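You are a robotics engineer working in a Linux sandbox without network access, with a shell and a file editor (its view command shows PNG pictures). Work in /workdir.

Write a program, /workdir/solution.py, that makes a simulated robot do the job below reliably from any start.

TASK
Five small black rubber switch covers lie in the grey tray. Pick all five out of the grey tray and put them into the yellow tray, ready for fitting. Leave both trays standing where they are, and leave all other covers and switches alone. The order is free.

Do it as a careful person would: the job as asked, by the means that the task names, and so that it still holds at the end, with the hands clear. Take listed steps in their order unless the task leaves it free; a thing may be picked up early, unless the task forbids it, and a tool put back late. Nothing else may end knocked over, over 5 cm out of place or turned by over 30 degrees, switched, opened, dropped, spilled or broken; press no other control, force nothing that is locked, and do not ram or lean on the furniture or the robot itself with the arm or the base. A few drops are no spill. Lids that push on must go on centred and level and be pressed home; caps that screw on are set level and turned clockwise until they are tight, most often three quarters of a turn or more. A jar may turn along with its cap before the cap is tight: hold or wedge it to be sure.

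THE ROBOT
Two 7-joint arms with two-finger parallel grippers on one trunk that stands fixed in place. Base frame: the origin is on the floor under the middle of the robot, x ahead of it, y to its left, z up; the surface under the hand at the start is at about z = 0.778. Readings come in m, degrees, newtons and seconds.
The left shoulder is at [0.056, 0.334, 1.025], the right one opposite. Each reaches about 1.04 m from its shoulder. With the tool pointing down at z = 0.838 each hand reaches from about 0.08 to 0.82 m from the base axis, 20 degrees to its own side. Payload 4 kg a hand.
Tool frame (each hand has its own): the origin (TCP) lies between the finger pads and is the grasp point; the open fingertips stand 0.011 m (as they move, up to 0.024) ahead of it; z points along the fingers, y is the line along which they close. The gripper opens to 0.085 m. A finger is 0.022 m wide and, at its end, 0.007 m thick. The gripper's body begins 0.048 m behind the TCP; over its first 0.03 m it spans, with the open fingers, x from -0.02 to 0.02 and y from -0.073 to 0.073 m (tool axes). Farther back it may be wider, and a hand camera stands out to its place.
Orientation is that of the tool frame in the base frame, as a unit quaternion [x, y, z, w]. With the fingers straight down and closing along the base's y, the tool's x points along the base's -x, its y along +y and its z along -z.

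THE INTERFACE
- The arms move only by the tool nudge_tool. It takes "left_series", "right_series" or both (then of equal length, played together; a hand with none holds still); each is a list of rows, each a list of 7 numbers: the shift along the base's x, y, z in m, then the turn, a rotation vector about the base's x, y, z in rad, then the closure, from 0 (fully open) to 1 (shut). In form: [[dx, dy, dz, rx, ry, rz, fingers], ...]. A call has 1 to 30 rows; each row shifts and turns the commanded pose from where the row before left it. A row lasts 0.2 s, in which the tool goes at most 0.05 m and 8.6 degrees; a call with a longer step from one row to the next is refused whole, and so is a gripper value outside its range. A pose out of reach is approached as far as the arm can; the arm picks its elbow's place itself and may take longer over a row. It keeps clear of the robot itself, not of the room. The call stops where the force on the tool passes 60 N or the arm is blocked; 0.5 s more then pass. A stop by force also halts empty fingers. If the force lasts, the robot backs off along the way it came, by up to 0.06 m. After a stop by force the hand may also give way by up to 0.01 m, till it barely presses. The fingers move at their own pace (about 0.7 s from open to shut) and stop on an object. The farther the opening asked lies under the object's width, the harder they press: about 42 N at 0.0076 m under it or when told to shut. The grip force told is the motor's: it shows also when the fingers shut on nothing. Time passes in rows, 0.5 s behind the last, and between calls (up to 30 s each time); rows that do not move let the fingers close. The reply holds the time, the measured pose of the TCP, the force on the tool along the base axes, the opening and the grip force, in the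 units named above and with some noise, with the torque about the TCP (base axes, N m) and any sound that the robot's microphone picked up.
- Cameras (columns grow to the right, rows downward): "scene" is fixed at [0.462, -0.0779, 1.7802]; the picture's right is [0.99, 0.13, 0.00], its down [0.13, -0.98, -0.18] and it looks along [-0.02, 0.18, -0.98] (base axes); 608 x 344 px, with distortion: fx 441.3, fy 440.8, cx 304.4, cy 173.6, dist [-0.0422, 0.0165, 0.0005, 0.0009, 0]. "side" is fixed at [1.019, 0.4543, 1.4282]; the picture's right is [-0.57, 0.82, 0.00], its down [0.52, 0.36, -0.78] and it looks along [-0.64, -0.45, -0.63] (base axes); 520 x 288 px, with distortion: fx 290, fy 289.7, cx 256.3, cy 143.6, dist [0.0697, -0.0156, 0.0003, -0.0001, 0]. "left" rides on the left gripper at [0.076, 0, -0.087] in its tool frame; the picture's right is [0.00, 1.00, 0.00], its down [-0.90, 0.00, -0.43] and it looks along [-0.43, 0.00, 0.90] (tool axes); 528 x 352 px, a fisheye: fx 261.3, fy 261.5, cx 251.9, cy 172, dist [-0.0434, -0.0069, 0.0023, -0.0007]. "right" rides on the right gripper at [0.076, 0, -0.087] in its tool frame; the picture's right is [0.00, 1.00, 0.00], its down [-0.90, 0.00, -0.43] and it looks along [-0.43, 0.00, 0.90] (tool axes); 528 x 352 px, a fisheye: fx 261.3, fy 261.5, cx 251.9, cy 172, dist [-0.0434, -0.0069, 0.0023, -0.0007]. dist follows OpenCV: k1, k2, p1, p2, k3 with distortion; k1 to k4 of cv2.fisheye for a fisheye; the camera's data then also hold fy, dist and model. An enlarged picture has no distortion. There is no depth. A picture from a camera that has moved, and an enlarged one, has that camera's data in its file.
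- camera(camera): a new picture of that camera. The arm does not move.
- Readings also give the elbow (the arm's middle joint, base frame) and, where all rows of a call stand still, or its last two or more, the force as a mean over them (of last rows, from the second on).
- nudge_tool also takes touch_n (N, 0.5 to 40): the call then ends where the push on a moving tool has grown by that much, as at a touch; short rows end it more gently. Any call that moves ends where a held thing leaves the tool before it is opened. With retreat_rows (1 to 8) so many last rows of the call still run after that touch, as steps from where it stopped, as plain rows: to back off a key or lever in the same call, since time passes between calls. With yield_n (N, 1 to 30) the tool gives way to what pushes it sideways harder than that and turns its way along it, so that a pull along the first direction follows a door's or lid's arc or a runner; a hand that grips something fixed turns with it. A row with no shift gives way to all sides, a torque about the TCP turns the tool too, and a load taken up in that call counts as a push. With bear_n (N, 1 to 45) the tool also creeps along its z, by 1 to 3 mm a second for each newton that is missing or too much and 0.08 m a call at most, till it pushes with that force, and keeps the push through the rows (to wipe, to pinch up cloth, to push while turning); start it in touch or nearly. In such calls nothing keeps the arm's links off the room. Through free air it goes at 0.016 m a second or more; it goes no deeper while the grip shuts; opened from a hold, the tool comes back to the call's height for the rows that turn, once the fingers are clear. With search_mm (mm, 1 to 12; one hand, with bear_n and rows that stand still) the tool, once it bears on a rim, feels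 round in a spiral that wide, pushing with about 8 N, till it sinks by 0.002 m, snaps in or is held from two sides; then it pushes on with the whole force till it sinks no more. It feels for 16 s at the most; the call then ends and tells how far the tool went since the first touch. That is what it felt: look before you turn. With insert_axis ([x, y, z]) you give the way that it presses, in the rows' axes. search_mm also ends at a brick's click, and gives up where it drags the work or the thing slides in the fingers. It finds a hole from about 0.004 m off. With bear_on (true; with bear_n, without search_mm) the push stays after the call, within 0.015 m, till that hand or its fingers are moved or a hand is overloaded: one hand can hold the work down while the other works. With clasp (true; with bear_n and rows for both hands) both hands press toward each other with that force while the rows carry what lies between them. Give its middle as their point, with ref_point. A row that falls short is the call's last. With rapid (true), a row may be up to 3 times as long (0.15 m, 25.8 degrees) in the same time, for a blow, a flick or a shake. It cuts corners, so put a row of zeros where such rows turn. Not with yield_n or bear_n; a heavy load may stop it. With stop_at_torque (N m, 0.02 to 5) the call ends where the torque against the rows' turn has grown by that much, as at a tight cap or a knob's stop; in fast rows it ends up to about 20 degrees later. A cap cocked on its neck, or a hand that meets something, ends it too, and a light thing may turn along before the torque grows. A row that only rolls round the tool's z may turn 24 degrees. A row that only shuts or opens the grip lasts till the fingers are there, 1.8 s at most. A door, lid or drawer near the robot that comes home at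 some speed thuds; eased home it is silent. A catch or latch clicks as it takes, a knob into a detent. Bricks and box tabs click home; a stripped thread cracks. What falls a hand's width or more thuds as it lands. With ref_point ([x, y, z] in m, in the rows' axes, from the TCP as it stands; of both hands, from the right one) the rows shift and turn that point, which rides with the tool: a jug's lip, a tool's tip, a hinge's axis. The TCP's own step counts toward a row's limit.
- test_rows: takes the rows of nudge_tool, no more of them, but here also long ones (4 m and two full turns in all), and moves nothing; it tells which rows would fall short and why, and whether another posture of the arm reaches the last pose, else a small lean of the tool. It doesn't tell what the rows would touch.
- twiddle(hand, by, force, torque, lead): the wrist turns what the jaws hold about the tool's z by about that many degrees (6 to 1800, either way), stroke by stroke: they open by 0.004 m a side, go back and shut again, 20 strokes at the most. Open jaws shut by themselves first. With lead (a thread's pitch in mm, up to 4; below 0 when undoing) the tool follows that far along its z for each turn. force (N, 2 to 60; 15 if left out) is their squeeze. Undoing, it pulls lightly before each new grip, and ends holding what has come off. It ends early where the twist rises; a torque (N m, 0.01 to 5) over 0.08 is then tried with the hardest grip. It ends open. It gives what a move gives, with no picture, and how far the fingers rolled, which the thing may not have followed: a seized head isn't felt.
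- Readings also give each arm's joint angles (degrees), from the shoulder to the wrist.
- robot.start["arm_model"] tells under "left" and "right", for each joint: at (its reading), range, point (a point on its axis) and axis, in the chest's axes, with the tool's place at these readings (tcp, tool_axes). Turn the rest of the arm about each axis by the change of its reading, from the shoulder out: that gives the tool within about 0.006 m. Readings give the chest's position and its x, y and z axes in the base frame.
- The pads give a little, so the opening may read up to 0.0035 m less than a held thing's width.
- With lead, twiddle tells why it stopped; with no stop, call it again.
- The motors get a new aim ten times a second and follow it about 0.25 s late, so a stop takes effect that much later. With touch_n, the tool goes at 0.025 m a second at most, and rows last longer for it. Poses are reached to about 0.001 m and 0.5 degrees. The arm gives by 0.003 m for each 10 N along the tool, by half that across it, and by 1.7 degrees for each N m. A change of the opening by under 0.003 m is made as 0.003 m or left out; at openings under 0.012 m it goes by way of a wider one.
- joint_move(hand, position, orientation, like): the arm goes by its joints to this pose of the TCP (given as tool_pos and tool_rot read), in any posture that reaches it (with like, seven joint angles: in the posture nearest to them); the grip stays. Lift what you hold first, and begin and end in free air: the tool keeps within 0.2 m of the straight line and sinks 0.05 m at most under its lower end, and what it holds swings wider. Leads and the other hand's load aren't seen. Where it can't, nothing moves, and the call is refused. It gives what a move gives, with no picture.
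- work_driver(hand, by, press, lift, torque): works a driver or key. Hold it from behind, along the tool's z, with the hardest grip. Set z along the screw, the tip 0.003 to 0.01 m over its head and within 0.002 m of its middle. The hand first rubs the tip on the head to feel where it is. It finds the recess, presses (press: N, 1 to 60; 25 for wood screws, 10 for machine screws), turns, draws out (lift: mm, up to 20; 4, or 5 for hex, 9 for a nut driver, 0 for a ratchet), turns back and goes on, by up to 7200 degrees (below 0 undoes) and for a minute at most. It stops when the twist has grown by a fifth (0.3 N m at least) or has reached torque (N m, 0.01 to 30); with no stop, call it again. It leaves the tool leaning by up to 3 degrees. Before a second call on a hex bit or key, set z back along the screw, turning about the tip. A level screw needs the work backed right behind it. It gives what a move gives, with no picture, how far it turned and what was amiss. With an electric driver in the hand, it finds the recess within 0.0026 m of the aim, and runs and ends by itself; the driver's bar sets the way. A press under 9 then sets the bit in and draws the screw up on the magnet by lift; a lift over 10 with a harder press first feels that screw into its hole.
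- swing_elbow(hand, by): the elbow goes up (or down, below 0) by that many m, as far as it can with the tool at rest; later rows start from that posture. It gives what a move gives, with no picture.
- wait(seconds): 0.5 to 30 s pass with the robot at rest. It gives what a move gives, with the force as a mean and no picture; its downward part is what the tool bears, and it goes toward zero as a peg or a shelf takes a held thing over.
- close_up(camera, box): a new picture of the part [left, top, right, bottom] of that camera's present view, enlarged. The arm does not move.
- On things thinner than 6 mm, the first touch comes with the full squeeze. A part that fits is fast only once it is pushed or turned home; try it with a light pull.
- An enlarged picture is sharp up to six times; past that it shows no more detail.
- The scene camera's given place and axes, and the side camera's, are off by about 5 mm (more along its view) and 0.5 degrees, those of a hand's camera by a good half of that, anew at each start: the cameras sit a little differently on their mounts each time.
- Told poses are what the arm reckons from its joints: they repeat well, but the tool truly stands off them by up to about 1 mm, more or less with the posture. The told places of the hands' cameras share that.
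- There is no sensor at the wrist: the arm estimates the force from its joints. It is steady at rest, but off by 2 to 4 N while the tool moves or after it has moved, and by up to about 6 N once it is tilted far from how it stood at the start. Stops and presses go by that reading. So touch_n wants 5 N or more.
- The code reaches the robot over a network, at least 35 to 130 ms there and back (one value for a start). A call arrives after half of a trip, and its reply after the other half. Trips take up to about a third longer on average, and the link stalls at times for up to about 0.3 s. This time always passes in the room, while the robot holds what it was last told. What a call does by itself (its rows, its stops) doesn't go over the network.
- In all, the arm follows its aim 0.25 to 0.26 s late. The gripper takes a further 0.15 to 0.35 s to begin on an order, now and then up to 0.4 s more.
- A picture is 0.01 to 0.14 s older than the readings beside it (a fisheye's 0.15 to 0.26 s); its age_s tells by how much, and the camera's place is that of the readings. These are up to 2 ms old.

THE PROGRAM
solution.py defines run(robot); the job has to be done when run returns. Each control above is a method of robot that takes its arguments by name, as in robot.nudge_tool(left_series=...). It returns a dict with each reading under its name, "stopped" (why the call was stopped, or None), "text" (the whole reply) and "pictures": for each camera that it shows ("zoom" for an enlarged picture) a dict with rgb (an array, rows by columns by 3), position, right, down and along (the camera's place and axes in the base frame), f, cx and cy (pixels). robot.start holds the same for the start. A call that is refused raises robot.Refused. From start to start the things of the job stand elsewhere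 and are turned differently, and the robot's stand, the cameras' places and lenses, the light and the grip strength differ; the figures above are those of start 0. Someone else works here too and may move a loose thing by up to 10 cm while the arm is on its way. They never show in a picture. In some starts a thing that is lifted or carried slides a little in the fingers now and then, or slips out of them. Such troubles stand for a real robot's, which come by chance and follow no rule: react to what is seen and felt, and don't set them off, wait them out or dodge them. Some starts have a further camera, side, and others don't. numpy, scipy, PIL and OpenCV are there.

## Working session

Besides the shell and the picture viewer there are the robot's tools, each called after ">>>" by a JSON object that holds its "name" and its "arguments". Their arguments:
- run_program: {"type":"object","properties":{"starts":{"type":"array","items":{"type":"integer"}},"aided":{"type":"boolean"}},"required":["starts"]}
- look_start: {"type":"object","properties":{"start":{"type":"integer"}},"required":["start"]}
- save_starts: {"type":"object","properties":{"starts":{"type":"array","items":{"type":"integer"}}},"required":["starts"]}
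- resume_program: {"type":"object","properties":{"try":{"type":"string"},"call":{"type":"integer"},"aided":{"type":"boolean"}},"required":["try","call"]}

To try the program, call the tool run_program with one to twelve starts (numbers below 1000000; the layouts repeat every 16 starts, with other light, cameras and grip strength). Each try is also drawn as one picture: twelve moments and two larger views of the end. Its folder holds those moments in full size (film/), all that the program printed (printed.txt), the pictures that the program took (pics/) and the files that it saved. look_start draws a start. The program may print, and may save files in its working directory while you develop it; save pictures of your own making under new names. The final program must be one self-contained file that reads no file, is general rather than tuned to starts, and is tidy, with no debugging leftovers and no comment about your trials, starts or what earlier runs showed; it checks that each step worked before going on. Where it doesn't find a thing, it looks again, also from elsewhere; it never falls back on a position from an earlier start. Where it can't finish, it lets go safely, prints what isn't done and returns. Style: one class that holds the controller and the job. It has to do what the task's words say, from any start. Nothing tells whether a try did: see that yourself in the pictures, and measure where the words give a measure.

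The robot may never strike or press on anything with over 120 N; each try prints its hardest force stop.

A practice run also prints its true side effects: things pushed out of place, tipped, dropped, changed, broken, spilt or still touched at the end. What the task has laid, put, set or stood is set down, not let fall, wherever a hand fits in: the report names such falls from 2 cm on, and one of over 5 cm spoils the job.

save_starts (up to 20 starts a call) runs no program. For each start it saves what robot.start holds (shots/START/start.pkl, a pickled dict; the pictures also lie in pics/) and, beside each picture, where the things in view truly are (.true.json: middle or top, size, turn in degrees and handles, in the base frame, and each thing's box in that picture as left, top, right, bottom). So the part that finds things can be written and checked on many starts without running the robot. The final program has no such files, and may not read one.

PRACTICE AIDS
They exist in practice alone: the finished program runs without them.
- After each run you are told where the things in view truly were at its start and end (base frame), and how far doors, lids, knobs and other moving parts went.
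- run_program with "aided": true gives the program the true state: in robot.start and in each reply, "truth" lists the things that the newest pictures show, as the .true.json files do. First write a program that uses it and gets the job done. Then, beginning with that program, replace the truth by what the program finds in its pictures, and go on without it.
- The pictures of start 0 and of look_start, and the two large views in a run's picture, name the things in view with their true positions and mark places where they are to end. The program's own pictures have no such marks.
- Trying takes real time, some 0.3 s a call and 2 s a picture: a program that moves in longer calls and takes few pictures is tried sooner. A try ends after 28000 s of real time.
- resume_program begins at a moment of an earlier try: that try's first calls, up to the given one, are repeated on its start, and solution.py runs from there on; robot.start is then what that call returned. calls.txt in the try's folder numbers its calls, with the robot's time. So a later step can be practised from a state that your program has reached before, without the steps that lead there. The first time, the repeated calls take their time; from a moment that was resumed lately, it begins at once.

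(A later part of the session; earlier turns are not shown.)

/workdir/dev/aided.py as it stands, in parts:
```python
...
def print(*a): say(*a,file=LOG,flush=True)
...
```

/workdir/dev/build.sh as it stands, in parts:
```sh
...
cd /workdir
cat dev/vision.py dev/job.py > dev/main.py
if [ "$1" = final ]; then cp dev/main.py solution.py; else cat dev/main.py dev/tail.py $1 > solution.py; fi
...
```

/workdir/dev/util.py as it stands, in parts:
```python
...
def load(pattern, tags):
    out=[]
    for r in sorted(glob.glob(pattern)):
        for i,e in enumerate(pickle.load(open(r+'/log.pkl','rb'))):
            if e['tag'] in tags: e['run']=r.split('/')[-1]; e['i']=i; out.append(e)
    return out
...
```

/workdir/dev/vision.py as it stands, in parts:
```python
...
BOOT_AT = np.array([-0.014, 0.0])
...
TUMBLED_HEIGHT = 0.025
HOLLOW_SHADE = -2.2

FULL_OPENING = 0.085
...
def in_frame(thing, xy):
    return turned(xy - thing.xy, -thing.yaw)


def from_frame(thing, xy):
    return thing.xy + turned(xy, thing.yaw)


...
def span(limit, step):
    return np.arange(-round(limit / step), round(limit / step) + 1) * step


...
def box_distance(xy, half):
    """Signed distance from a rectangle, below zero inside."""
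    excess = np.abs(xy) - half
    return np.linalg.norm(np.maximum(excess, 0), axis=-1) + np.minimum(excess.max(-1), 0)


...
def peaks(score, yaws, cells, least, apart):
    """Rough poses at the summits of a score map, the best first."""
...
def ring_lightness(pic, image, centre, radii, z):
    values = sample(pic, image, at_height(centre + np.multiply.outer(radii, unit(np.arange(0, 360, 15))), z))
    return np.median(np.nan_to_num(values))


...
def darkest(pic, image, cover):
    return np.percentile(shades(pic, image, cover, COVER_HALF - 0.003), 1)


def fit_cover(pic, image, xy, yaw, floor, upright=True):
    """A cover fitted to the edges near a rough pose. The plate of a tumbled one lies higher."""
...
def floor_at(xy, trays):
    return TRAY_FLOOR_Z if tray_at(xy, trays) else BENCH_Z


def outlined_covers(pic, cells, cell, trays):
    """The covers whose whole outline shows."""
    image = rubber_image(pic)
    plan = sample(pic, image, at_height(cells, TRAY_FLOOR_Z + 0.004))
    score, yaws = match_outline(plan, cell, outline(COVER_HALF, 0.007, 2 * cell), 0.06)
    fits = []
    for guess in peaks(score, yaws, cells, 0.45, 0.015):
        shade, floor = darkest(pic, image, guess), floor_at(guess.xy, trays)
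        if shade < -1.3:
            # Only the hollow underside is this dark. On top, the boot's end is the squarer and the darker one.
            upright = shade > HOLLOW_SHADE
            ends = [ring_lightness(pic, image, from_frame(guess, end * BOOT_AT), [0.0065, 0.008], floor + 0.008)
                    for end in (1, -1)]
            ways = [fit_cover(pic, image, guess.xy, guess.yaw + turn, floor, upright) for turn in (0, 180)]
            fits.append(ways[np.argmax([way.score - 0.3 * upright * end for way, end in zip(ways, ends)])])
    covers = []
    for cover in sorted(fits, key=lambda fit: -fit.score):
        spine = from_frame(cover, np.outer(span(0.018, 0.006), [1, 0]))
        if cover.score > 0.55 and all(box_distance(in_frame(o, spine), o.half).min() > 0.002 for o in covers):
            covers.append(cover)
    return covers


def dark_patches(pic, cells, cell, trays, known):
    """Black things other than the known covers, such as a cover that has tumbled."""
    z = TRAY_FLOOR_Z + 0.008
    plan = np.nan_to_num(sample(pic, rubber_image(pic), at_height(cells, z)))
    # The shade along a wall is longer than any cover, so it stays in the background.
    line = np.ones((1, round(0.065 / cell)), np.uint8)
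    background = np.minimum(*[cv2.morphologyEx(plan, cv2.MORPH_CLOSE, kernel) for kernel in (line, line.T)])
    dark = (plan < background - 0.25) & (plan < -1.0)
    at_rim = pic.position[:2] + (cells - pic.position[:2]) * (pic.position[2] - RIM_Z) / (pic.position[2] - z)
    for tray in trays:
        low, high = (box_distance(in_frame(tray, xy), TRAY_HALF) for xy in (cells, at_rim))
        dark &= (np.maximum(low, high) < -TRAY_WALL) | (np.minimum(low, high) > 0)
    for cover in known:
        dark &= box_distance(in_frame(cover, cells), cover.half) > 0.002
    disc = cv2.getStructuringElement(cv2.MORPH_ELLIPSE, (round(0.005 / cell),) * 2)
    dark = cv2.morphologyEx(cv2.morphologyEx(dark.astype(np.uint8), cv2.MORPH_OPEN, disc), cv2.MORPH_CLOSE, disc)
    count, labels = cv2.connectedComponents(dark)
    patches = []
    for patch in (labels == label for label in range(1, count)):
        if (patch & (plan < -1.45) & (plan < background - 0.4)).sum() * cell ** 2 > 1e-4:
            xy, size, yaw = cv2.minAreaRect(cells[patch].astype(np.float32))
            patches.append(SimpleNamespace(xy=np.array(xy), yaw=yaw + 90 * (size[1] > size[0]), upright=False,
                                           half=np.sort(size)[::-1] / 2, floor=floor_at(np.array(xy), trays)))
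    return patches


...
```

```bash
cd /workdir; cat dev/job.py
```

```text
# Planning. A grip is given in the frame of its cover, so that it also serves where the cover is put.

def clearance(poses, points, floor, home, trays, things):
    """For each pose, the least gap between the points and the walls and things. home: the tray they are in."""
    xy, z = placed(poses, points[:, :2]), floor + points[:, 2]
    gaps = []
    for tray in trays:
        outside = box_distance(in_frame(tray, xy), TRAY_HALF)
        gaps.append((-outside - TRAY_WALL if tray is home else outside, z - RIM_Z))
    for thing in things:
        local, height = in_frame(thing, xy), z - thing.floor
        gaps.append((box_distance(local, thing.half), height - (PLATE_HEIGHT if thing.upright else TUMBLED_HEIGHT)))
        if thing.upright:
            radius = np.interp(height, [0.004, KNOB_FOOT], [COVER_HALF[1], KNOB_WIDTH / 2])
            gaps.append((distance(local, BOOT_AT) - radius, height - BOOT_HEIGHT))
    return np.min([np.maximum(beside, 3 * above).min(-1) for beside, above in gaps], 0)


def pose_of(thing):
    return np.array([*thing.xy, thing.yaw])


def body_points(cover):
    return at_height(outline(cover.half, 0.004, 0.004)[0], 0.003)


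def grip_tcp(grip):
    """The TCP that puts the tips of the shut fingers at the grip's place and height."""
    return at_height(grip.at, grip.height) - orientation(grip.turn, grip.lean).apply([0, 0, tip_ahead(grip.width)])


def grip_points(grip, opening):
    fingers = finger_points(opening, np.arange(0, 0.05, 0.002)).reshape(-1, 3)
    return grip_tcp(grip) + orientation(grip.turn, grip.lean).apply(fingers)


def grip_options(cover):
    """Ways to take the cover, the best first. Only a deep one, down to the floor, is fit for carrying."""
    length, width = 2 * cover.half
    ways = [((x, 0), 0, width, 0.1 * abs(x - 0.002)) for x in (0.002, -0.004, 0.008, 0.014)]
    ways += [((0, y), 90, length, 0.002 + 0.1 * abs(y)) for y in (0, -0.005, 0.005)]
    ways = [(*way, height) for height in (TIP_GAP, 0.004) for way in ways]
    if cover.upright:
        ways += [(BOOT_AT + aside * unit(turn), turn, KNOB_WIDTH, 0.2 * abs(aside) - 0.001, KNOB_FOOT)
                 for turn in range(0, 180, 30) for aside in (0, -0.004, 0.004)]
    return [SimpleNamespace(cover=cover, at=np.array(at, float), turn=turn, lean=0, width=size, opening=size + play,
                            height=height, deep=height == TIP_GAP, cost=cost + 0.01 * play)
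            for at, turn, size, cost, height in ways for play in (0.014, 0.007, 0.022) if size + play < FULL_OPENING]


class CoverJob:
    def __init__(self, robot):
        self.robot = robot
        self.readings = robot.start
        self.hand = "left"
        self.opening = FULL_OPENING
        self.camera_offset = np.zeros(3)
        self.camera_trust = 0.78
        self.trays = {}
        self.contents = {"grey": [], "yellow": []}
        self.foreign = []   # black things that lay outside the two trays from the beginning
        self.seats = []     # where covers were set down, in the yellow tray's frame
        self.leads = []     # where a cover was last known outside the two trays
        self.misses = []    # where and how a grip has failed
        self.doubts = []    # where a quick check has failed and a full look was taken

    # The arm

    def reading(self, name):
        return np.array(self.readings[f"{self.hand}_{name}"])

    def holding(self):
        return self.opening == 0 and self.reading("gripper_width") > 0.005

    def bearing(self, xy):
        x, y = np.moveaxis(xy[..., :2] - SHOULDERS[self.hand][:2], -1, 0)
        return np.degrees(np.arctan2(y, x))

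    def wrist_turn(self, xy, yaw):
        """How far the last joint is from the middle of its range when the tool has this yaw."""
        return (yaw - self.bearing(xy)) % 360 - 180

    def overreach(self, xy, yaw, lean):
        """How far the arm falls short of holding the tool over this place."""
        wrist = at_height(xy, HOVER_Z) - orientation(yaw, lean).apply([0, 0, WRIST_TO_TCP])
        return np.maximum(distance(wrist, SHOULDERS[self.hand]) - ARM_LENGTH, 0)

    def move(self, tcp=None, yaw=None, lean=None, opening=None, step=0.04, touch=False):
        """Move in a straight line and settle there. False if the arm was stopped or fell short."""
        here, rotation = self.reading("tool_pos"), Rotation.from_quat(self.reading("tool_rot"))
        _, across, along = rotation.as_matrix().T
        present_yaw = np.degrees(np.arctan2(-across[0], across[1]))
        present = np.array([present_yaw, np.degrees(np.arcsin(along[:2] @ unit(present_yaw)))])
        tcp = here if tcp is None else tcp
        goal = present.copy() if yaw is None else np.array([yaw, lean], float)
        for angles, place in ((present, here), (goal, tcp)):
            angles[0] = self.bearing(place) + self.wrist_turn(place, angles[0]) + 180
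        self.opening = self.opening if opening is None else opening
        closure = 1 - min(self.opening / FULL_OPENING, 1)

        count = int(max(distance(tcp, here) / step, distance(goal, present) / 7.5)) + 1
        path = [rotation] + [orientation(*angles) for angles in np.linspace(present, goal, count + 1)[1:]]
        rows = [[*(tcp - here) / count, *(b * a.inv()).as_rotvec(), closure] for a, b in zip(path, path[1:])]
        rows = np.array(rows + 2 * [[0] * 6 + [closure]]).tolist()
        guard = {"touch_n": TOUCH_FORCE} if touch else {}
        for first in range(0, len(rows), 30):
            self.readings = self.robot.nudge_tool(**{f"{self.hand}_series": rows[first:first + 30]}, **guard)
            if self.readings["stopped"]:
                return False
        return distance(self.reading("tool_pos"), tcp) < 0.003

    def move_to_height(self, z, **how):
        return self.move(at_height(self.reading("tool_pos")[:2], z), **how)

    def set_fingers(self, opening):
        self.opening = opening
        row = [0] * 6 + [1 - min(float(opening) / FULL_OPENING, 1)]
        self.readings = self.robot.nudge_tool(**{f"{self.hand}_series": [row] * 3})

    def rise(self):
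        if self.reading("tool_pos")[2] < HOVER_Z:
            self.move_to_height(HOVER_Z, step=0.02)

    def unfold(self):
        """Bring both arms out of the scene camera's view, in the posture that the job is done in."""
        for hand in ("right", "left"):
            self.hand = hand
            try:
                self.readings = self.robot.joint_move(hand=hand, position=PARKED[hand].tolist(), like=POSTURES[hand],
                                                      orientation=orientation(180, 0).as_quat().tolist())
            except self.robot.Refused:
                self.move(PARKED[hand])

    def park(self):
        self.rise()
        self.move_to_height(max(self.reading("tool_pos")[2], HOVER_Z + 0.1))
        self.move(PARKED[self.hand], 180, 0, FULL_OPENING)

    # Looking

    def fixed_picture(self, camera):
        return read_picture(self.robot.camera(camera=camera), camera)

    def hand_picture(self, box=None, held=None):
        """The hand camera's picture from its true place, with the fingers and a held cover blanked out."""
        if box is None:
            pic = self.fixed_picture(self.hand)
        else:
            pic = read_picture(self.robot.close_up(camera=self.hand, box=box), "zoom")
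        if box is not None and self.opening == FULL_OPENING and self.camera_trust < 0.85:
            offset, trust = camera_offset(pic)
            if trust > self.camera_trust:
                self.camera_offset, self.camera_trust = offset, trust
        tcp, axes = tool_in_picture(pic)
        pic.position = pic.position + axes @ self.camera_offset
        solids = finger_solids(self.reading("gripper_width"))
        if held is not None:
            corners = grid(*[(-half, half) for half in held.cover.half], (-0.005, BOOT_HEIGHT))
            solids.append(orientation(held.turn, held.lean).inv().apply(corners - grip_tcp(held)))
        blank_out(pic, [tcp + corners @ axes.T for corners in solids])
        return pic

    def look_down(self, xy, yaw=None):
        """A picture from straight above: a close one squared up with yaw or, without yaw, a wide one."""
        outward = self.bearing(xy) + 180
        if yaw is None:
            yaw, lean, height, box = outward, -18, 0.3, None
        else:
            yaw, lean, height, box = outward + (yaw - outward + 45) % 90 - 45, -12, 0.2, [122, 0, 382, 260]
        self.rise()
        self.move(at_height(xy, RIM_Z + height) - orientation(yaw, lean).apply(CAMERA_AT), yaw, lean, FULL_OPENING)
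        return self.hand_picture(box)

    def wide_views(self):
        for camera in ("scene", "side"):
            if camera in self.robot.start["pictures"]:
                self.park()
                yield self.fixed_picture(camera)
        for offset in ([0, 0], [-0.1, 0.25], [-0.1, -0.2]):
            yield self.look_down(WORK_CENTRE + offset)

    def locate(self, colour, pictures=()):
        """Spot a tray anywhere on the bench and make sure of it from above. Gives that last picture."""
        for wide in itertools.chain(pictures, self.wide_views()):
            for guess in spot_trays(wide, colour, WORK_CENTRE, 0.5, 0.55)[:2]:
                pic = self.look_down(guess.xy)
                tray = find_tray(pic, colour, guess)
                if tray:
                    self.trays[colour] = tray
                    return pic
        raise RuntimeError(f"the {colour} tray was not found")

    def survey(self):
        """Choose the hand, find the trays and note what else lies near them."""
        scene = self.fixed_picture("scene")
        places = np.array([WORK_CENTRE] + [tray.xy for colour in ("grey", "yellow")
                                           for tray in spot_trays(scene, colour, WORK_CENTRE, 0.5, 0.55)[:1]])
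        self.hand = min(SHOULDERS, key=lambda hand: distance(places, SHOULDERS[hand][:2]).max())
        for tray in spot_trays(scene, "green", WORK_CENTRE, 0.5, 0.7)[:1]:
            self.trays["green"] = tray
        pictures = [self.locate(colour, [scene]) for colour in ("grey", "yellow")]
        for pic in pictures:
            self.foreign += self.outside_things(pic, 0.22)

    def inspect(self, colour):
        """Measure a tray anew, wherever it stands by now, and list the covers in it."""
        for _ in range(4):
            last = self.trays[colour]
            pic = self.look_down(last.xy, last.yaw)
            tray = find_tray(pic, colour, last)
            if tray is None:
                self.locate(colour)
                continue
            self.trays[colour] = tray
            if distance(tray.xy, last.xy) < 0.015:
                things = find_black_things(pic, tray.xy, 0.11, self.trays.values())
                self.contents[colour] = [thing for thing in things if tray_at(thing.xy, [tray])]
                return self.contents[colour]
        raise RuntimeError(f"the {colour} tray could not be measured")

    def outside_things(self, pic, radius):
        """The black things in a picture from above that lie in neither the grey nor the yellow tray."""
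        centre, green = pic.position[:2], self.trays.get("green")
        if green and distance(green.xy, centre) < 0.25:
            found = find_tray(pic, "green", green, 0.75)
            if found and distance(found.xy, green.xy) < 0.12:
                self.trays["green"] = found
        things = find_black_things(pic, centre, radius, self.trays.values())
        return [thing for thing in things if not tray_at(thing.xy, (self.trays["grey"], self.trays["yellow"]))]

    def strays_near(self, xy):
        """The covers of the job that lie loose round a place, the nearest first, and all black things there."""
        pic = self.look_down(xy, self.bearing(xy))
        things = self.outside_things(pic, 0.12)
        strays = [thing for thing in things
                  if 0.015 < thing.half[0] < 0.032 and thing.half[1] < 0.018
                  and ring_lightness(pic, lightness(pic), thing.xy, [0.035], BENCH_Z) > -1.0
                  and all(box_distance(in_frame(other, thing.xy), other.half) > 0.012 for other in self.foreign)]
        return sorted(strays, key=lambda stray: distance(stray.xy, xy)), things

    def search(self):
        """Look for a cover that is in neither tray, first where one was lost, then all round."""
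        centres = self.leads[::-1] + [self.trays[colour].xy for colour in ("grey", "yellow")]
        visited = []
        for place in centres[:-2] + [xy + 0.13 * unit(yaw) for xy in centres for yaw in range(0, 360, 60)]:
            if distance(place, 0) < 0.28 or any(distance(place, xy) < 0.06 for xy in visited):
                continue
            visited.append(place)
            strays, things = self.strays_near(place)
            if strays and distance(strays[0].xy, place) > 0.02:
                place = strays[0].xy
                strays, things = self.strays_near(place)
            if strays and distance(strays[0].xy, place) < 0.04:
                self.leads.append(strays[0].xy)
                return strays[:1], things
        return [], []

    def first_doubt(self, xy):
        """A quick check has failed. That calls for a full look, unless one has already found nothing amiss."""
        first = all(distance(xy, earlier) > 0.004 for earlier in self.doubts)
        self.doubts.append(xy)
        return first

    def still_there(self, cover):
        if not cover.upright:
            return True
        pic = self.hand_picture([152, 100, 352, 300])
        fit = fit_cover(pic, lightness(pic), cover.xy, cover.yaw, cover.floor)
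        same = fit.score > 0.4 and distance(fit.xy, cover.xy) < 0.004 and abs(fit.yaw - cover.yaw) < 6
        return same or not self.first_doubt(cover.xy)

    # Choosing what to do

    def gap(self, poses, points, cover, things):
        home = tray_at(cover.xy, self.trays.values())
        return clearance(poses, points, cover.floor, home, self.trays.values(), things)

    def rated_grips(self, cover, things):
        """The grips within the arm's reach, each with its gap to all round it and its merit, the best first."""
        grips = []
        for grip in grip_options(cover):
            xy = from_frame(cover, grip.at)
            if abs(self.wrist_turn(xy, cover.yaw + grip.turn)) > 90:
                grip.turn += 180
            grip.lean = next((lean for lean in LEANS if not self.overreach(xy, cover.yaw + grip.turn, lean)), None)
            if grip.lean is None:
                continue
            if grip.height < KNOB_FOOT:
                grip.height += FINGER_PROFILE[0, 2] * np.sin(np.radians(abs(grip.lean)))
            grip.gap = self.gap(pose_of(cover)[None], grip_points(grip, grip.opening), cover, things)[0]
            missed = sum(distance(place, xy) < 0.008 and abs(width - grip.width) < 0.008
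                         and opening > grip.opening - 0.003 for place, width, opening in self.misses)
            grip.merit = min(grip.gap, 0.006) - grip.cost - 0.0003 * abs(grip.lean) * grip.deep - 0.005 * missed
            grips.append(grip)
        return sorted(grips, key=lambda grip: -grip.merit)

    def open_place(self, grip, things):
        """A pose near by, on a free way, where a deep grip has room. None if there is no such pose."""
        cover = grip.cover
        others = [thing for thing in things if thing is not cover]
        shifts = grid(span(0.07, 0.005), span(0.07, 0.005), [0])
        poses = pose_of(cover) + shifts
        deep = grip_options(cover)[0]
        room = self.gap(poses, np.vstack([grip_points(deep, deep.opening), body_points(cover)]), cover, others)
        merit = np.minimum(room, 0.006) - 0.03 * distance(shifts, 0) - 0.3 * self.overreach(poses[:, :2], 0, 0)
        moving = np.vstack([grip_points(grip, grip.width + RELEASE_PLAY), body_points(cover)])
        for k in np.argsort(-merit)[:60]:
            if room[k] > 0.004 and distance(shifts[k], 0) > 0.004:
                gaps = self.gap(np.linspace(pose_of(cover), poses[k], 9), moving, cover, others)
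                if gaps.min() > min(gaps[0], 0.003) - 0.001:
                    return poses[k]
        return None

    def plan(self, covers, things, may_shift):
        """The next grip, and the pose to draw its cover to if it isn't to be carried off at once."""
        rated = [grips for grips in (self.rated_grips(cover, things) for cover in covers) if grips]
        if not rated:
            raise RuntimeError("a cover lies out of reach")
        every = sorted(itertools.chain(*rated), key=lambda grip: -grip.merit)
        deep = next((grip for grip in every if grip.deep), every[0])
        if deep.deep and deep.merit > GOOD_MERIT:
            return deep, None
        for grip in sorted((grips[0] for grips in rated if may_shift), key=lambda grip: -grip.merit):
            place = self.open_place(grip, things) if grip.gap > -0.002 else None
            if place is not None:
                return grip, place
        return (deep if deep.merit > every[0].merit - 0.005 else every[0]), None

    def free_spots(self, grip):
        """Poses for the held cover in the yellow tray's frame, the best first."""
        tray = self.trays["yellow"]
        places = np.vstack([SLOTS, grid(span(0.06, 0.01), span(0.036, 0.009))])
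        spots = np.array([[*xy, yaw] for xy in places for yaw in (90, 270, 0, 180)])
        poses = np.column_stack([from_frame(tray, spots[:, :2]), tray.yaw + spots[:, 2]])
        points = np.vstack([grip_points(grip, grip.width + RELEASE_PLAY), body_points(grip.cover)])
        others = [cover for cover in self.contents["yellow"] if cover is not grip.cover]
        room = clearance(poses, points, TRAY_FLOOR_Z, tray, [tray], others)
        turn = np.abs(self.wrist_turn(poses[:, :2], poses[:, 2] + grip.turn))
        rank = np.minimum(np.arange(len(spots)) // 4, 2 * len(SLOTS))
        slot = (rank < len(SLOTS)) & (spots[:, 2] % 180 == 90)
        merit = np.minimum(room, 0.003) + slot * (0.0025 - 0.0002 * rank) - 1e-6 * turn - (turn > 140)
        return spots[np.argsort(-merit)]

    # Handling a cover

    def tool_pose(self, grip, pose, z):
        """Where the tool is when the cover has this pose and its underside is at z."""
        offset = grip_tcp(grip)
        return at_height(pose[:2] + turned(offset[:2], pose[2]), z + offset[2]), pose[2] + grip.turn, grip.lean

    def take(self, grip):
        cover = grip.cover
        tcp, yaw, lean = self.tool_pose(grip, pose_of(cover), cover.floor)
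        arrived = self.move(at_height(tcp[:2], HOVER_Z), yaw, lean, grip.opening)
        if arrived and not self.still_there(cover):
            return False
        if arrived and self.move(tcp, yaw, lean, step=0.005, touch=True):
            self.set_fingers(0)
            if self.holding() and self.reading("gripper_width") < grip.width + 0.004:
                return True
            self.set_fingers(grip.opening)
        self.misses.append((from_frame(cover, grip.at), grip.width, grip.opening))
        return False

    def carry(self, grip, pose, z, step=0.03, touch=False):
        """Move the held cover. False if it was lost, or met something on the way."""
        tcp, yaw, lean = self.tool_pose(grip, pose, z)
        for _ in range(2):
            arrived = self.move(tcp, yaw, lean, step=step, touch=touch)
            if not self.holding():
                self.leads.append(self.reading("tool_pos")[:2])
                return False
            if arrived or touch:
                return arrived
        raise RuntimeError("the arm was held up with a cover in its hand")

    def set_down(self, grip, pose, floor):
        """Lower the held cover on to the floor and let go. False if it was lost or met something higher."""
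        if not self.carry(grip, pose, floor + 0.009, step=0.005, touch=True):
            return False
        self.move(*self.tool_pose(grip, pose, floor), step=0.002, touch=True)
        self.set_fingers(grip.width + RELEASE_PLAY)
        return True

    def shift(self, grip, place):
        """Draw the cover to another place, a hair above the floor."""
        cover = grip.cover
        if (self.carry(grip, pose_of(cover), cover.floor + 0.003, step=0.005, touch=True)
                and self.carry(grip, place, cover.floor + 0.003, step=0.005, touch=True)):
            self.carry(grip, place, cover.floor + 0.0005, step=0.002, touch=True)
        self.set_fingers(grip.width + RELEASE_PLAY)

    def yellow_tray_stands(self, grip):
        """Check, with the cover in hand above it, that the tray is where it was measured."""
        last = self.trays["yellow"]
        tray = find_tray(self.hand_picture(held=grip), "yellow", last, 0.5)
        same = tray and distance(tray.xy, last.xy) < 0.01 and abs(tray.yaw - last.yaw) < 6
        return same or not self.first_doubt(last.xy)

    def deliver(self, grip):
        """Carry the held cover just over the rims into the yellow tray, or else back to where it lay."""
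        origin, tray = pose_of(grip.cover), self.trays["yellow"]
        if not self.carry(grip, origin, CARRY_Z, step=0.015):
            return False
        blocked = []
        for _ in range(3):
            spot = next(s for s in self.free_spots(grip) if all(distance(s[:2], xy) > 0.02 for xy in blocked))
            entry, place = (np.array([*from_frame(tray, share * spot[:2]), tray.yaw + spot[2]]) for share in (0.4, 1))
            if not self.carry(grip, entry, CARRY_Z):
                return False
            if not self.yellow_tray_stands(grip):
                break
            if (self.carry(grip, place, TRAY_FLOOR_Z + TUMBLED_HEIGHT + 0.002, step=0.005, touch=True)
                    and self.set_down(grip, place, TRAY_FLOOR_Z)):
                return True
            if not self.holding():
                return False
            blocked.append(spot[:2])
            self.move_to_height(self.tool_pose(grip, place, CARRY_Z)[0][2], step=0.015)
        if self.carry(grip, origin, CARRY_Z) and not self.set_down(grip, origin, grip.cover.floor):
            self.set_fingers(grip.width + RELEASE_PLAY)
        return False

    # The job

    def next_step(self, may_shift):
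        """Plan for a cover that fell into the yellow tray, one in the grey tray or one lost on the way."""
        yellow = self.trays["yellow"]
        fallen = [cover for cover in self.contents["yellow"]
                  if all(distance(in_frame(yellow, cover.xy), seat) > 0.012 for seat in self.seats)]
        if fallen:
            grip, place = self.plan(fallen, self.contents["yellow"], may_shift)
            if grip.merit > 0:
                return grip, place
        covers = things = self.inspect("grey")
        if not covers and len(self.inspect("yellow")) < COVER_COUNT:
            covers, things = self.search()
        return self.plan(covers, things, may_shift) if covers else (None, None)

    def work(self):
        self.unfold()
        self.survey()
        self.inspect("grey")
        self.inspect("yellow")
        shifts = 0
        for _ in range(MAX_ROUNDS):
            grip, place = self.next_step(may_shift=shifts < 3)
            if grip is None:
                return
            in_yellow = tray_at(grip.cover.xy, [self.trays["yellow"]]) is not None
            taken, seated = self.take(grip), False
            if taken and place is not None:
                self.shift(grip, place)
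                shifts += 1
            elif taken:
                seated, shifts = self.deliver(grip), 0
            if in_yellow or (taken and place is None):
                covers = self.inspect("yellow")
                if seated:
                    self.seats = [in_frame(self.trays["yellow"], cover.xy) for cover in covers]
        raise RuntimeError("too many attempts have failed")

    def finish(self):
        """Set down whatever is still held, and take the hand away."""
        if self.holding():
            self.move_to_height(BENCH_Z + tip_ahead(COVER_HALF[1] * 2), step=0.003, touch=True)
            self.set_fingers(self.reading("gripper_width") + RELEASE_PLAY)
        self.park()

    def run(self):
        try:
            self.work()
        except (RuntimeError, self.robot.Refused) as error:
            print(f"Stopped: {error}.")
        self.finish()
        placed_count = len(self.contents["yellow"])
        if placed_count < COVER_COUNT:
            print(f"Not done: only {placed_count} of {COVER_COUNT} covers were seen in the yellow tray.")
        else:
            print(f"Done: all {COVER_COUNT} covers lie in the yellow tray.")


def run(robot):
    CoverJob(robot).run()
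```

```bash
cd /workdir; cat dev/tail.py; cat dev/drop.py; cat dev/exp1.py; cat dev/sum.sh dev/ev.sh; cat dev/t_all.py; ls runs | tail -30
```

```text
# ---- development logging ----
import pickle as _pk, functools as _ft, time as _tm
np.set_printoptions(precision=4, suppress=True, linewidth=170)
_LOG = open('log.txt', 'w'); _PICS = []
def _log(*a): print(*a, file=_LOG, flush=True)
def _g(g): return 'grip at %s turn %d lean %d w %.3f op %.3f h %.4f gap %.4f merit %.4f cover %s %.0f up %d' % (g.at, g.turn, g.lean, g.width, g.opening, g.height, g.gap, g.merit, g.cover.xy, g.cover.yaw, g.cover.upright)
class _Spy:
    def __init__(s, r): s.r = r; s.start = r.start; s.Refused = r.Refused; s.n = 0; s.last = r.start; s.truth = None; s.job = None
    def __getattr__(s, name):
        def call(**kw):
            s.n += 1
            out = getattr(s.r, name)(**kw)
            if name in ('camera', 'close_up'):
                s.truth = out.get('truth')
                _PICS.append(dict(n=s.n, tag=s.job._tag, pic=list(out['pictures'].values())[0], truth=s.truth, offset=s.job.camera_offset, cur={k: v for k, v in s.last.items() if k not in ('pictures', 'truth')}))
            else:
                s.last = out; h = s.job.hand
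                extra = [l[:90] for l in out['text'].split('\n') if l and not l.startswith(('left_', 'right_', 'chest', 'time', 'left joints', 'right joints'))]
                _log('   ', s.n, s.job._tag, out['time'], out[h + '_tool_pos'], 'F', out[h + '_contact_force'], 'w', out[h + '_gripper_width'], 'j', np.round(out[h + '_joint angles']).astype(int).tolist(), extra or '')
            return out
        return call
def _wrap(name, fmt):
    f = getattr(CoverJob, name)
    def g(self, *a, **k):
        old = self._tag; self._tag = name
        r = f(self, *a, **k); self._tag = old
        _log(self.robot.n, name, fmt(self, a, r)); return r
    setattr(CoverJob, name, g)
def _err(self, c):
    T = [t for t in (self.robot.truth or []) if t['name'] == 'new rubber cover']
    if not T: return ''
    t = min(T, key=lambda t: distance(c.xy, t['centre'][:2]))
    return 'err %s dyaw %.0f tilt %s' % (np.round((c.xy - t['centre'][:2]) * 1000, 1), (c.yaw - t['yaw'] + 180) % 360 - 180, t['tilt'])
def _ins(s, a, r):
    t = s.trays[a[0]]
    return '%s %s %.1f score %.2f cam %s %.2f' % (a[0], t.xy, t.yaw, t.score, np.round(s.camera_offset * 1000, 1), s.camera_trust) + ''.join('\n      %s %.0f up %d half %s sc %.2f %s' % (in_frame(t, c.xy), c.yaw - t.yaw, c.upright, c.half, getattr(c, 'score', 0), _err(s, c)) for c in r)
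CoverJob._tag = ''
_wrap('inspect', _ins)
_wrap('survey', lambda s, a, r: '%s %s foreign %s' % (s.hand, {k: (t.xy, round(t.yaw)) for k, t in s.trays.items()}, [(f.xy, f.half, f.upright) for f in s.foreign]))
_wrap('plan', lambda s, a, r: '%s -> %s' % (_g(r[0]), r[1]))
_wrap('strays_near', lambda s, a, r: '%s %s others %s' % (a[0], [(c.xy, round(c.yaw), c.half, c.upright, _err(s, c)) for c in r[0]], [(c.xy, c.half) for c in r[1]]))
for _n in ('take', 'deliver', 'shift', 'still_there', 'yellow_tray_stands', 'first_doubt', 'set_down'): _wrap(_n, lambda s, a, r: 'RESULT %s' % r)
def run(robot):
    spy = _Spy(robot); job = spy.job = CoverJob(spy)
    try: job.run()
    finally: _pk.dump(_PICS, open('log.pkl', 'wb'))
    print('calls', spy.n, 'time', spy.last['time'], 'leads', len(job.leads), 'misses', len(job.misses), 'doubts', len(job.doubts))


# ---- development: injected drops ----
_rng = None
_orig_carry = CoverJob.carry
def _carry(self, grip, pose, z, step=0.03, touch=False):
    global _rng
    if _rng is None:
        _rng = np.random.default_rng(int(self.robot.start['pictures']['scene']['rgb'].sum())); self._drops = 0
    tcp = self.tool_pose(grip, pose, z)[0]; here = self.reading('tool_pos')
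    if z == CARRY_Z and distance(tcp[:2], here[:2]) > 0.1 and self._drops < 5 and _rng.random() < 0.6:
        self._drops += 1
        f = _rng.choice([_rng.uniform(0, 0.15), _rng.uniform(0.1, 0.9), _rng.uniform(0.85, 1.0)], p=[0.3, 0.5, 0.2])
        r = self.robot.r
        d = tcp - here; n = max(int(distance(d, 0) / 0.03), 1); k = int(round(f * n))
        w = self.reading('gripper_width'); c = 1 - min((w + 0.012) / FULL_OPENING, 1)
        tilt = _rng.uniform(-0.08, 0.08, 3)
        rows = [[*d / n, 0, 0, 0, 1.0]] * max(k - 2, 0) + [[*d / n, *tilt, c]] * min(2, k) + [[*(d / n if k + 2 < n else 0 * d), *tilt * 0, c]] * 2 + [[0] * 6 + [c]] * 2
        r.nudge_tool(**{self.hand + '_series': np.array(rows).tolist()})
        self.readings = self.robot.nudge_tool(**{self.hand + '_series': [[0, 0, 0, *(-tilt * min(2, k) / 2), 1.0]] * 2 + [[0] * 6 + [1.0]] * 3})
        _log('INJECT drop f %.2f at %s' % (f, here + d * f))
        if not self.holding():
            self.leads.append(self.reading('tool_pos')[:2]); return False
    return _orig_carry(self, grip, pose, z, step, touch)
CoverJob.carry = _carry

np.set_printoptions(precision=4, suppress=True, linewidth=170)
def _state(job, robot, name):
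    t = job.trays.get('grey')
    if t is not None: job.look_down(t.xy, t.yaw)
    r = robot.close_up(camera='left', box=[122, 0, 382, 260]); T = r['truth']
    cv2.imwrite(name + '.png', r['pictures']['zoom']['rgb'][:, :, ::-1])
    g = [x for x in T if x['name'].startswith('grey')][0]
    tray = SimpleNamespace(xy=np.array(g['centre'][:2]), yaw=g['yaw']); job.trays['grey'] = tray
    cs = [x for x in T if x['name'] == 'new rubber cover' and tray_at(np.array(x['centre'][:2]), [tray])]
    print(name, 'tray', tray.xy, round(tray.yaw), [(in_frame(tray, np.array(c['centre'][:2])), c['centre'][2], round(c['yaw'] - tray.yaw), c['tilt']) for c in cs])
    return tray, cs
def run(robot):
    job = CoverJob(robot); job.readings = robot.wait(seconds=0.5)
    tray, cs = _state(job, robot, 's0')
    for k in range(2):
        c = max(cs, key=lambda c: box_distance(in_frame(tray, np.array(c['centre'][:2])), TRAY_HALF) + 0.1 * c['centre'][2])
        loc = in_frame(tray, np.array(c['centre'][:2]))
        at = np.clip(loc, -(TRAY_HALF - 0.003 - [0.014, 0.017]), TRAY_HALF - 0.003 - [0.014, 0.017])
        xy = from_frame(tray, at); yaw = tray.yaw
        if abs(job.wrist_turn(xy, yaw)) > 90: yaw += 180
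        job.move(at_height(xy, HOVER_Z), yaw, 0, 0)
        job.move(at_height(xy, TRAY_FLOOR_Z + 0.003 + tip_ahead(0)), yaw, 0, step=0.003, touch=True)
        print('touch at tip height', job.reading('tool_pos')[2] - tip_ahead(0) - TRAY_FLOOR_Z, job.reading('contact_force'), job.readings['stopped'])
        d = -np.sign(loc) * [0.02, 0.02]
        job.move(job.reading('tool_pos') + at_height(turned(d, tray.yaw), -PRESS), step=0.003)
        print('dragged', job.reading('tool_pos')[2] - tip_ahead(0) - TRAY_FLOOR_Z, job.reading('contact_force'), job.readings['stopped'])
        tray, cs = _state(job, robot, 's%d' % (k + 1))
PRESS = 0.0005
#!/bin/sh
# condensed log: skips the routine lines
grep -vE "RESULT (True|None)| up 1 half .* tilt 0$" runs/$1/log.txt | grep -vE '^    [0-9].*(\] +|\] )$' | sed 's/j \[[^]]*\]//; s/ cam \[.*//; s/; the commanded.*//; s/ others .*//; s/array//g; s/  */ /g; s/(left hand)//; s/the force on the tool changed.*/TOUCH/; s/the held thing left.*/LOST/' | cut -c1-170
#!/bin/sh
# show irregular events with context
for d in "$@"; do echo "== $d"; grep -nE "RESULT False|first_doubt|stopped|heard|strays_near" runs/$d/log.txt | sed 's/j \[[^]]*\]//' | cut -c1-200; done
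import sys,pickle; sys.path.insert(0,'dev')
from feat import *
import collections
def g(e):
    pic=mkpic(e); trays=list(e['trays'].values()); centre=pic.position[:2]
    home=next((k for k,t in e['trays'].items() if distance(t.xy,centre)<0.03),None) if e['tag']=='inspect' else None
    if home: centre=e['trays'][home].xy
    th=find_black_things(pic,centre,0.11,trays)
    ok=(lambda xy: tray_at(np.array(xy),[e['trays'][home]]) is not None) if home else (lambda xy: distance(np.array(xy),centre)<0.08 and not tray_at(np.array(xy),trays))
    th=[t for t in th if ok(t.xy)]; rows=[]; im=rubber_image(pic)
    for c in th:
        t=min(e['T'],key=lambda t:distance(c.xy,t['centre'][:2]),default=None); d=distance(c.xy,t['centre'][:2]) if t else 1
        rows.append(dict(run=e['run'],n=e['n'],home=home,xy=c.xy,yaw=c.yaw,up=c.upright,patch=not hasattr(c,'score'),score=getattr(c,'score',0),P={1:darkest(pic,im,c)},d=d,tilt=t['tilt'] if t else -1,dyaw=(c.yaw-t['yaw']+180)%360-180 if t else 0,r=0,miss=False))
    for t in e['T']:
        if ok(t['centre'][:2]) and all(distance(c.xy,t['centre'][:2])>0.012 for c in th):
            rows.append(dict(run=e['run'],n=e['n'],home=home,xy=np.array(t['centre'][:2]),yaw=t['yaw'],miss=True,tilt=t['tilt'],score=0,P={1:0},d=0,r=0))
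    return rows
def report(R):
    F=[r for r in R if not r['miss']]
    print('found',len(F),'missed',sum(r['miss'] for r in R),'false',sum(r['d']>0.012 for r in F))
    for name,lo,hi in(('upright',0,5),('askew',5,60),('side',60,145),('upside',145,181)):
        for kind,sel in(('up',lambda r:r['up']),('tumbled',lambda r:not r['up'] and not r['patch']),('patch',lambda r:r['patch'])):
            L=[r for r in F if r['d']<=0.012 and lo<=r['tilt']<hi and sel(r)]
            if L: print(name,kind,len(L),'d mm',np.percentile([r['d']*1000 for r in L],[50,90,100]).round(1),'flip',sum(abs(r['dyaw'])>90 for r in L),'dyaw',np.percentile([abs((r['dyaw']+90)%180-90) for r in L],[90,100]).round(),'shade',np.percentile([r['P'][1] for r in L],[0,5,95,100]).round(2),'score',np.percentile([r['score'] for r in L],[0,2]).round(2))
if __name__=='__main__':
    S=pickle.load(open('dev/set.pkl','rb'))
    with Pool(2) as p: R=sum(p.map(g,S,8),[])
    pickle.dump(R,open('dev/all.pkl','wb')); report(R)
008_start1
008_start8
009_start0
009_start1
009_start3
009_start8
010_start10
010_start11
010_start12
010_start13
010_start14
010_start15
010_start2
010_start4
010_start5
010_start6
010_start7
010_start9
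011_start16
011_start17
011_start18
011_start19
012_start20
012_start21
012_start22
012_start23
012_start24
012_start25
013_start20
014_start23
```

```bash
cd /workdir; python - <<'EOF'
import re
v=open('dev/vision.py').read()
old=v[v.index("    fits = []\n    for guess in peaks(score, yaws, cells, 0.45"):v.index("def dark_patches")]
new='''    fits = []
    for guess in peaks(score, yaws, cells, 0.45, 0.015):
        if darkest(pic, image, guess) > RUBBER_SHADE + 0.1:
            continue
        # Only the hollow underside is darker than the boot. On top, the boot's end is the squarer and the darker one.
        floor = floor_at(guess.xy, trays)
        upright = darkest(pic, image, fit_cover(pic, image, guess.xy, guess.yaw, floor)) > HOLLOW_SHADE
        ends = [ring_lightness(pic, image, from_frame(guess, end * BOOT_AT), [0.0065, 0.008], floor + 0.008)
                for end in (1, -1)]
        ways = [fit_cover(pic, image, guess.xy, guess.yaw + turn, floor, upright) for turn in (0, 180)]
        fits.append(ways[np.argmax([way.score - 0.3 * upright * end for way, end in zip(ways, ends)])])
    covers = []
    for cover in sorted(fits, key=lambda fit: -fit.score):
        spine = from_frame(cover, np.outer(span(0.018, 0.006), [1, 0]))
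        plain = cover.score > (0.5 if darkest(pic, image, cover) < RUBBER_SHADE else 0.6)
        if plain and all(box_distance(in_frame(other, spine), other.half).min() > 0.002 for other in covers):
            covers.append(cover)
    return covers


'''
v=v.replace(old,new)
v=v.replace("HOLLOW_SHADE = -2.2\n","RUBBER_SHADE = -1.42\nHOLLOW_SHADE = -2.2\n")
v=v.replace("(plan < -1.45)","(plan < RUBBER_SHADE)")
open('dev/vision.py','w').write(v)
EOF
time python dev/t_all.py
```

```text
found 1433 missed 14 false 18
upright up 1191 d mm [1.2 2.4 7.7] flip 14 dyaw [2. 3.] shade [-2.2  -1.96 -1.62 -1.45] score [0.56 0.63]
upright tumbled 6 d mm [2.7 3.2 3.4] flip 3 dyaw [3. 4.] shade [-2.53 -2.51 -2.2  -2.2 ] score [0.54 0.55]
upright patch 18 d mm [ 3.  11.7 11.9] flip 18 dyaw [21. 26.] shade [-2.44 -2.4  -1.91 -1.86] score [0. 0.]
askew up 7 d mm [3.8 4.1 4.3] flip 6 dyaw [2. 2.] shade [-2.13 -2.13 -1.77 -1.66] score [0.55 0.55]
askew tumbled 6 d mm [2.6 7.2 7.6] flip 3 dyaw [ 7. 11.] shade [-2.59 -2.54 -2.25 -2.23] score [0.5 0.5]
askew patch 7 d mm [ 6.   8.6 10.1] flip 7 dyaw [7. 9.] shade [-2.43 -2.42 -2.02 -1.9 ] score [0. 0.]
side up 6 d mm [2.4 5.4 8.2] flip 4 dyaw [5. 7.] shade [-2.2  -2.18 -2.13 -2.13] score [0.59 0.59]
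side tumbled 75 d mm [ 1.9  5.9 10.4] flip 21 dyaw [ 9. 76.] shade [-2.81 -2.75 -2.33 -2.21] score [0.51 0.53]
side patch 26 d mm [ 4.1  6.7 10.7] flip 13 dyaw [81. 82.] shade [-2.79 -2.74 -1.96 -1.69] score [0. 0.]
upside tumbled 70 d mm [2.1 3.6 4.5] flip 1 dyaw [3. 4.] shade [-2.87 -2.84 -2.51 -2.32] score [0.57 0.61]
upside patch 3 d mm [4.  4.5 4.6] flip 2 dyaw [6. 8.] shade [-2.83 -2.82 -2.64 -2.63] score [0. 0.]
real	2m22.819s
user	4m39.992s
sys	0m2.342s
```

```bash
cd /workdir; python - <<'EOF'
import pickle, numpy as np, collections
R=pickle.load(open('dev/all.pkl','rb'))
def show(name,L):
    c=collections.Counter((r['run'][-11:],r['home']) for r in L); print(name,dict(c))
F=[r for r in R if not r['miss']]
show('flip',[r for r in F if r['d']<=.012 and r['tilt']<5 and r['up'] and abs(r['dyaw'])>90])
show('uppatch',[r for r in F if r['d']<=.012 and r['tilt']<5 and r['patch']])
show('false',[r for r in F if r['d']>.012])
show('miss',[r for r in R if r['miss']])
print([(r['run'][-7:],r['n'],round(r['score'],2)) for r in F if r['d']<=.012 and r['tilt']<5 and r['up'] and abs(r['dyaw'])>90])
EOF
cat dev/crops.py; cat dev/feat.py | head -30
```

```text
flip {('010_start15', 'yellow'): 5, ('010_start7', 'yellow'): 2, ('011_start19', 'yellow'): 1, ('012_start20', 'yellow'): 5, ('012_start21', 'yellow'): 1}
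uppatch {('011_start16', None): 1, ('012_start21', 'grey'): 3, ('012_start22', 'grey'): 3, ('012_start25', 'grey'): 11}
false {('011_start18', 'grey'): 1, ('011_start18', None): 8, ('012_start21', 'grey'): 6, ('012_start21', 'yellow'): 2, ('012_start22', 'grey'): 1}
miss {('011_start16', None): 1, ('011_start18', 'grey'): 1, ('012_start21', 'grey'): 6, ('012_start21', 'yellow'): 1, ('012_start22', 'grey'): 5}
[('start15', 27, np.float32(0.83)), ('start15', 54, np.float32(0.82)), ('start15', 81, np.float32(0.83)), ('start15', 108, np.float32(0.82)), ('start15', 139, np.float32(0.82)), ('_start7', 81, np.float32(0.81)), ('_start7', 108, np.float32(0.82)), ('start19', 166, np.float32(0.8)), ('start20', 130, np.float32(0.8)), ('start20', 144, np.float32(0.81)), ('start20', 165, np.float32(0.81)), ('start20', 181, np.float32(0.82)), ('start20', 274, np.float32(0.82)), ('start21', 249, np.float32(0.79))]
import sys,pickle; sys.path.insert(0,'dev')
from feat import *
R=pickle.load(open('dev/all.pkl','rb')); S={(e['run'],e['n']):e for e in pickle.load(open('dev/set.pkl','rb'))}
def crop(r):
    pic=mkpic(S[r['run'],r['n']]); c=SimpleNamespace(xy=r['xy'],yaw=r['yaw'])
    im=sample(pic,pic.rgb,at_height(from_frame(c,plan_cells(0,0.036,0.0005)),0.79))
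    im=(255*np.clip(np.nan_to_num(im),0,1)**0.6).astype(np.uint8).copy()
    cv2.putText(im,'%s %d t%d'%(r['run'][9:],r['n'],r['tilt']),(2,10),0,0.36,(255,0,255)); cv2.putText(im,'%.2f %.2f d%.0f'%(r['score'],r['P'][1],min(r['d']*1000,99)),(2,140),0,0.36,(255,0,255))
    return im
def uniq(L):
    seen=set(); o=[]
    for r in L:
        k=(r['run'],tuple(np.round(r['xy']/0.015)))
        if k not in seen: seen.add(k); o.append(r)
    return o[:9]
F=[r for r in R if not r['miss']]
rows=[uniq([r for r in R if r['miss']]),uniq([r for r in F if r['d']>0.012]),uniq([r for r in F if r['d']<=0.012 and r['tilt']<5 and r['up'] and (abs(r['dyaw'])>90 or r['d']>0.004)]),uniq([r for r in F if r['d']<=0.012 and r['tilt']<5 and not r['up']])]
ims=[]
for L in rows: ims+=[crop(r) for r in L]+[np.zeros((145,145,3),np.uint8)]*(9-len(L))
tile(ims,9,'dev/v.png')
import sys,pickle; sys.path.insert(0,'dev')
from util import *
from vision import *
from multiprocessing import Pool
def mkpic(e):
    pic=rp(e['pic']); tcp,ax=tool_in_picture(pic); pic.position=pic.position+ax@e['offset']
    blank_out(pic,[tcp+f@ax.T for f in finger_solids(0.085)]); return pic
def f(e):
    pic=mkpic(e); trays=list(e['trays'].values()); centre=pic.position[:2]; cell=0.001
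    cells=plan_cells(centre,0.11,cell); image=lightness(pic)
    plan=sample(pic,image,at_height(cells,TRAY_FLOOR_Z+0.004))
    score,yaws=match_outline(plan,cell,outline(COVER_HALF,0.007,2*cell),0.06)
    rows=[]
    for g in peaks(score,yaws,cells,0.4,0.015):
        floor=floor_at(g.xy,trays)
        ways=[fit_cover(pic,image,g.xy,g.yaw+t,floor) for t in (0,180)]
        ends=np.array([ring_lightness(pic,image,from_frame(g,end*BOOT_AT),[0.0065,0.008],floor+0.008) for end in (1,-1)])
        c=ways[np.argmax([w.score for w in ways]-0.3*ends)]
        inside=np.nan_to_num(sample(pic,image,at_height(from_frame(c,grid(span(0.022,0.002),span(0.008,0.002)))[None],floor+0.008)))
        core=[ring_lightness(pic,image,from_frame(c,end*BOOT_AT),[0.001,0.002,0.003],floor+0.016) for end in (1,-1)]
        ring=ring_lightness(pic,image,from_frame(c,BOOT_AT),[0.0065,0.008],floor+0.010)
        t=min(e['T'],key=lambda t:distance(c.xy,t['centre'][:2]),default=None)
        d=distance(c.xy,t['centre'][:2]) if t else 1
        home=next((k for k,tr in e['trays'].items() if tray_at(c.xy,[tr])),'out')
        rows.append(dict(run=e['run'],n=e['n'],tag=e['tag'],home=home,xy=c.xy,yaw=c.yaw,score=c.score,other=min(w.score for w in ways),ends=ends.min(),p5=np.percentile(inside,5),p15=np.percentile(inside,15),med=np.median(inside),core=core,ring=ring,d=d,tilt=t['tilt'] if t else -1,dyaw=(c.yaw-t['yaw']+180)%360-180 if t else 0,r=distance(c.xy,centre)))
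    return rows
if __name__=='__main__':
    S=pickle.load(open('dev/set.pkl','rb'))
    with Pool(2) as p: R=sum(p.map(f,S,8),[])
    pickle.dump(R,open('dev/feat.pkl','wb')); print(len(R))
```

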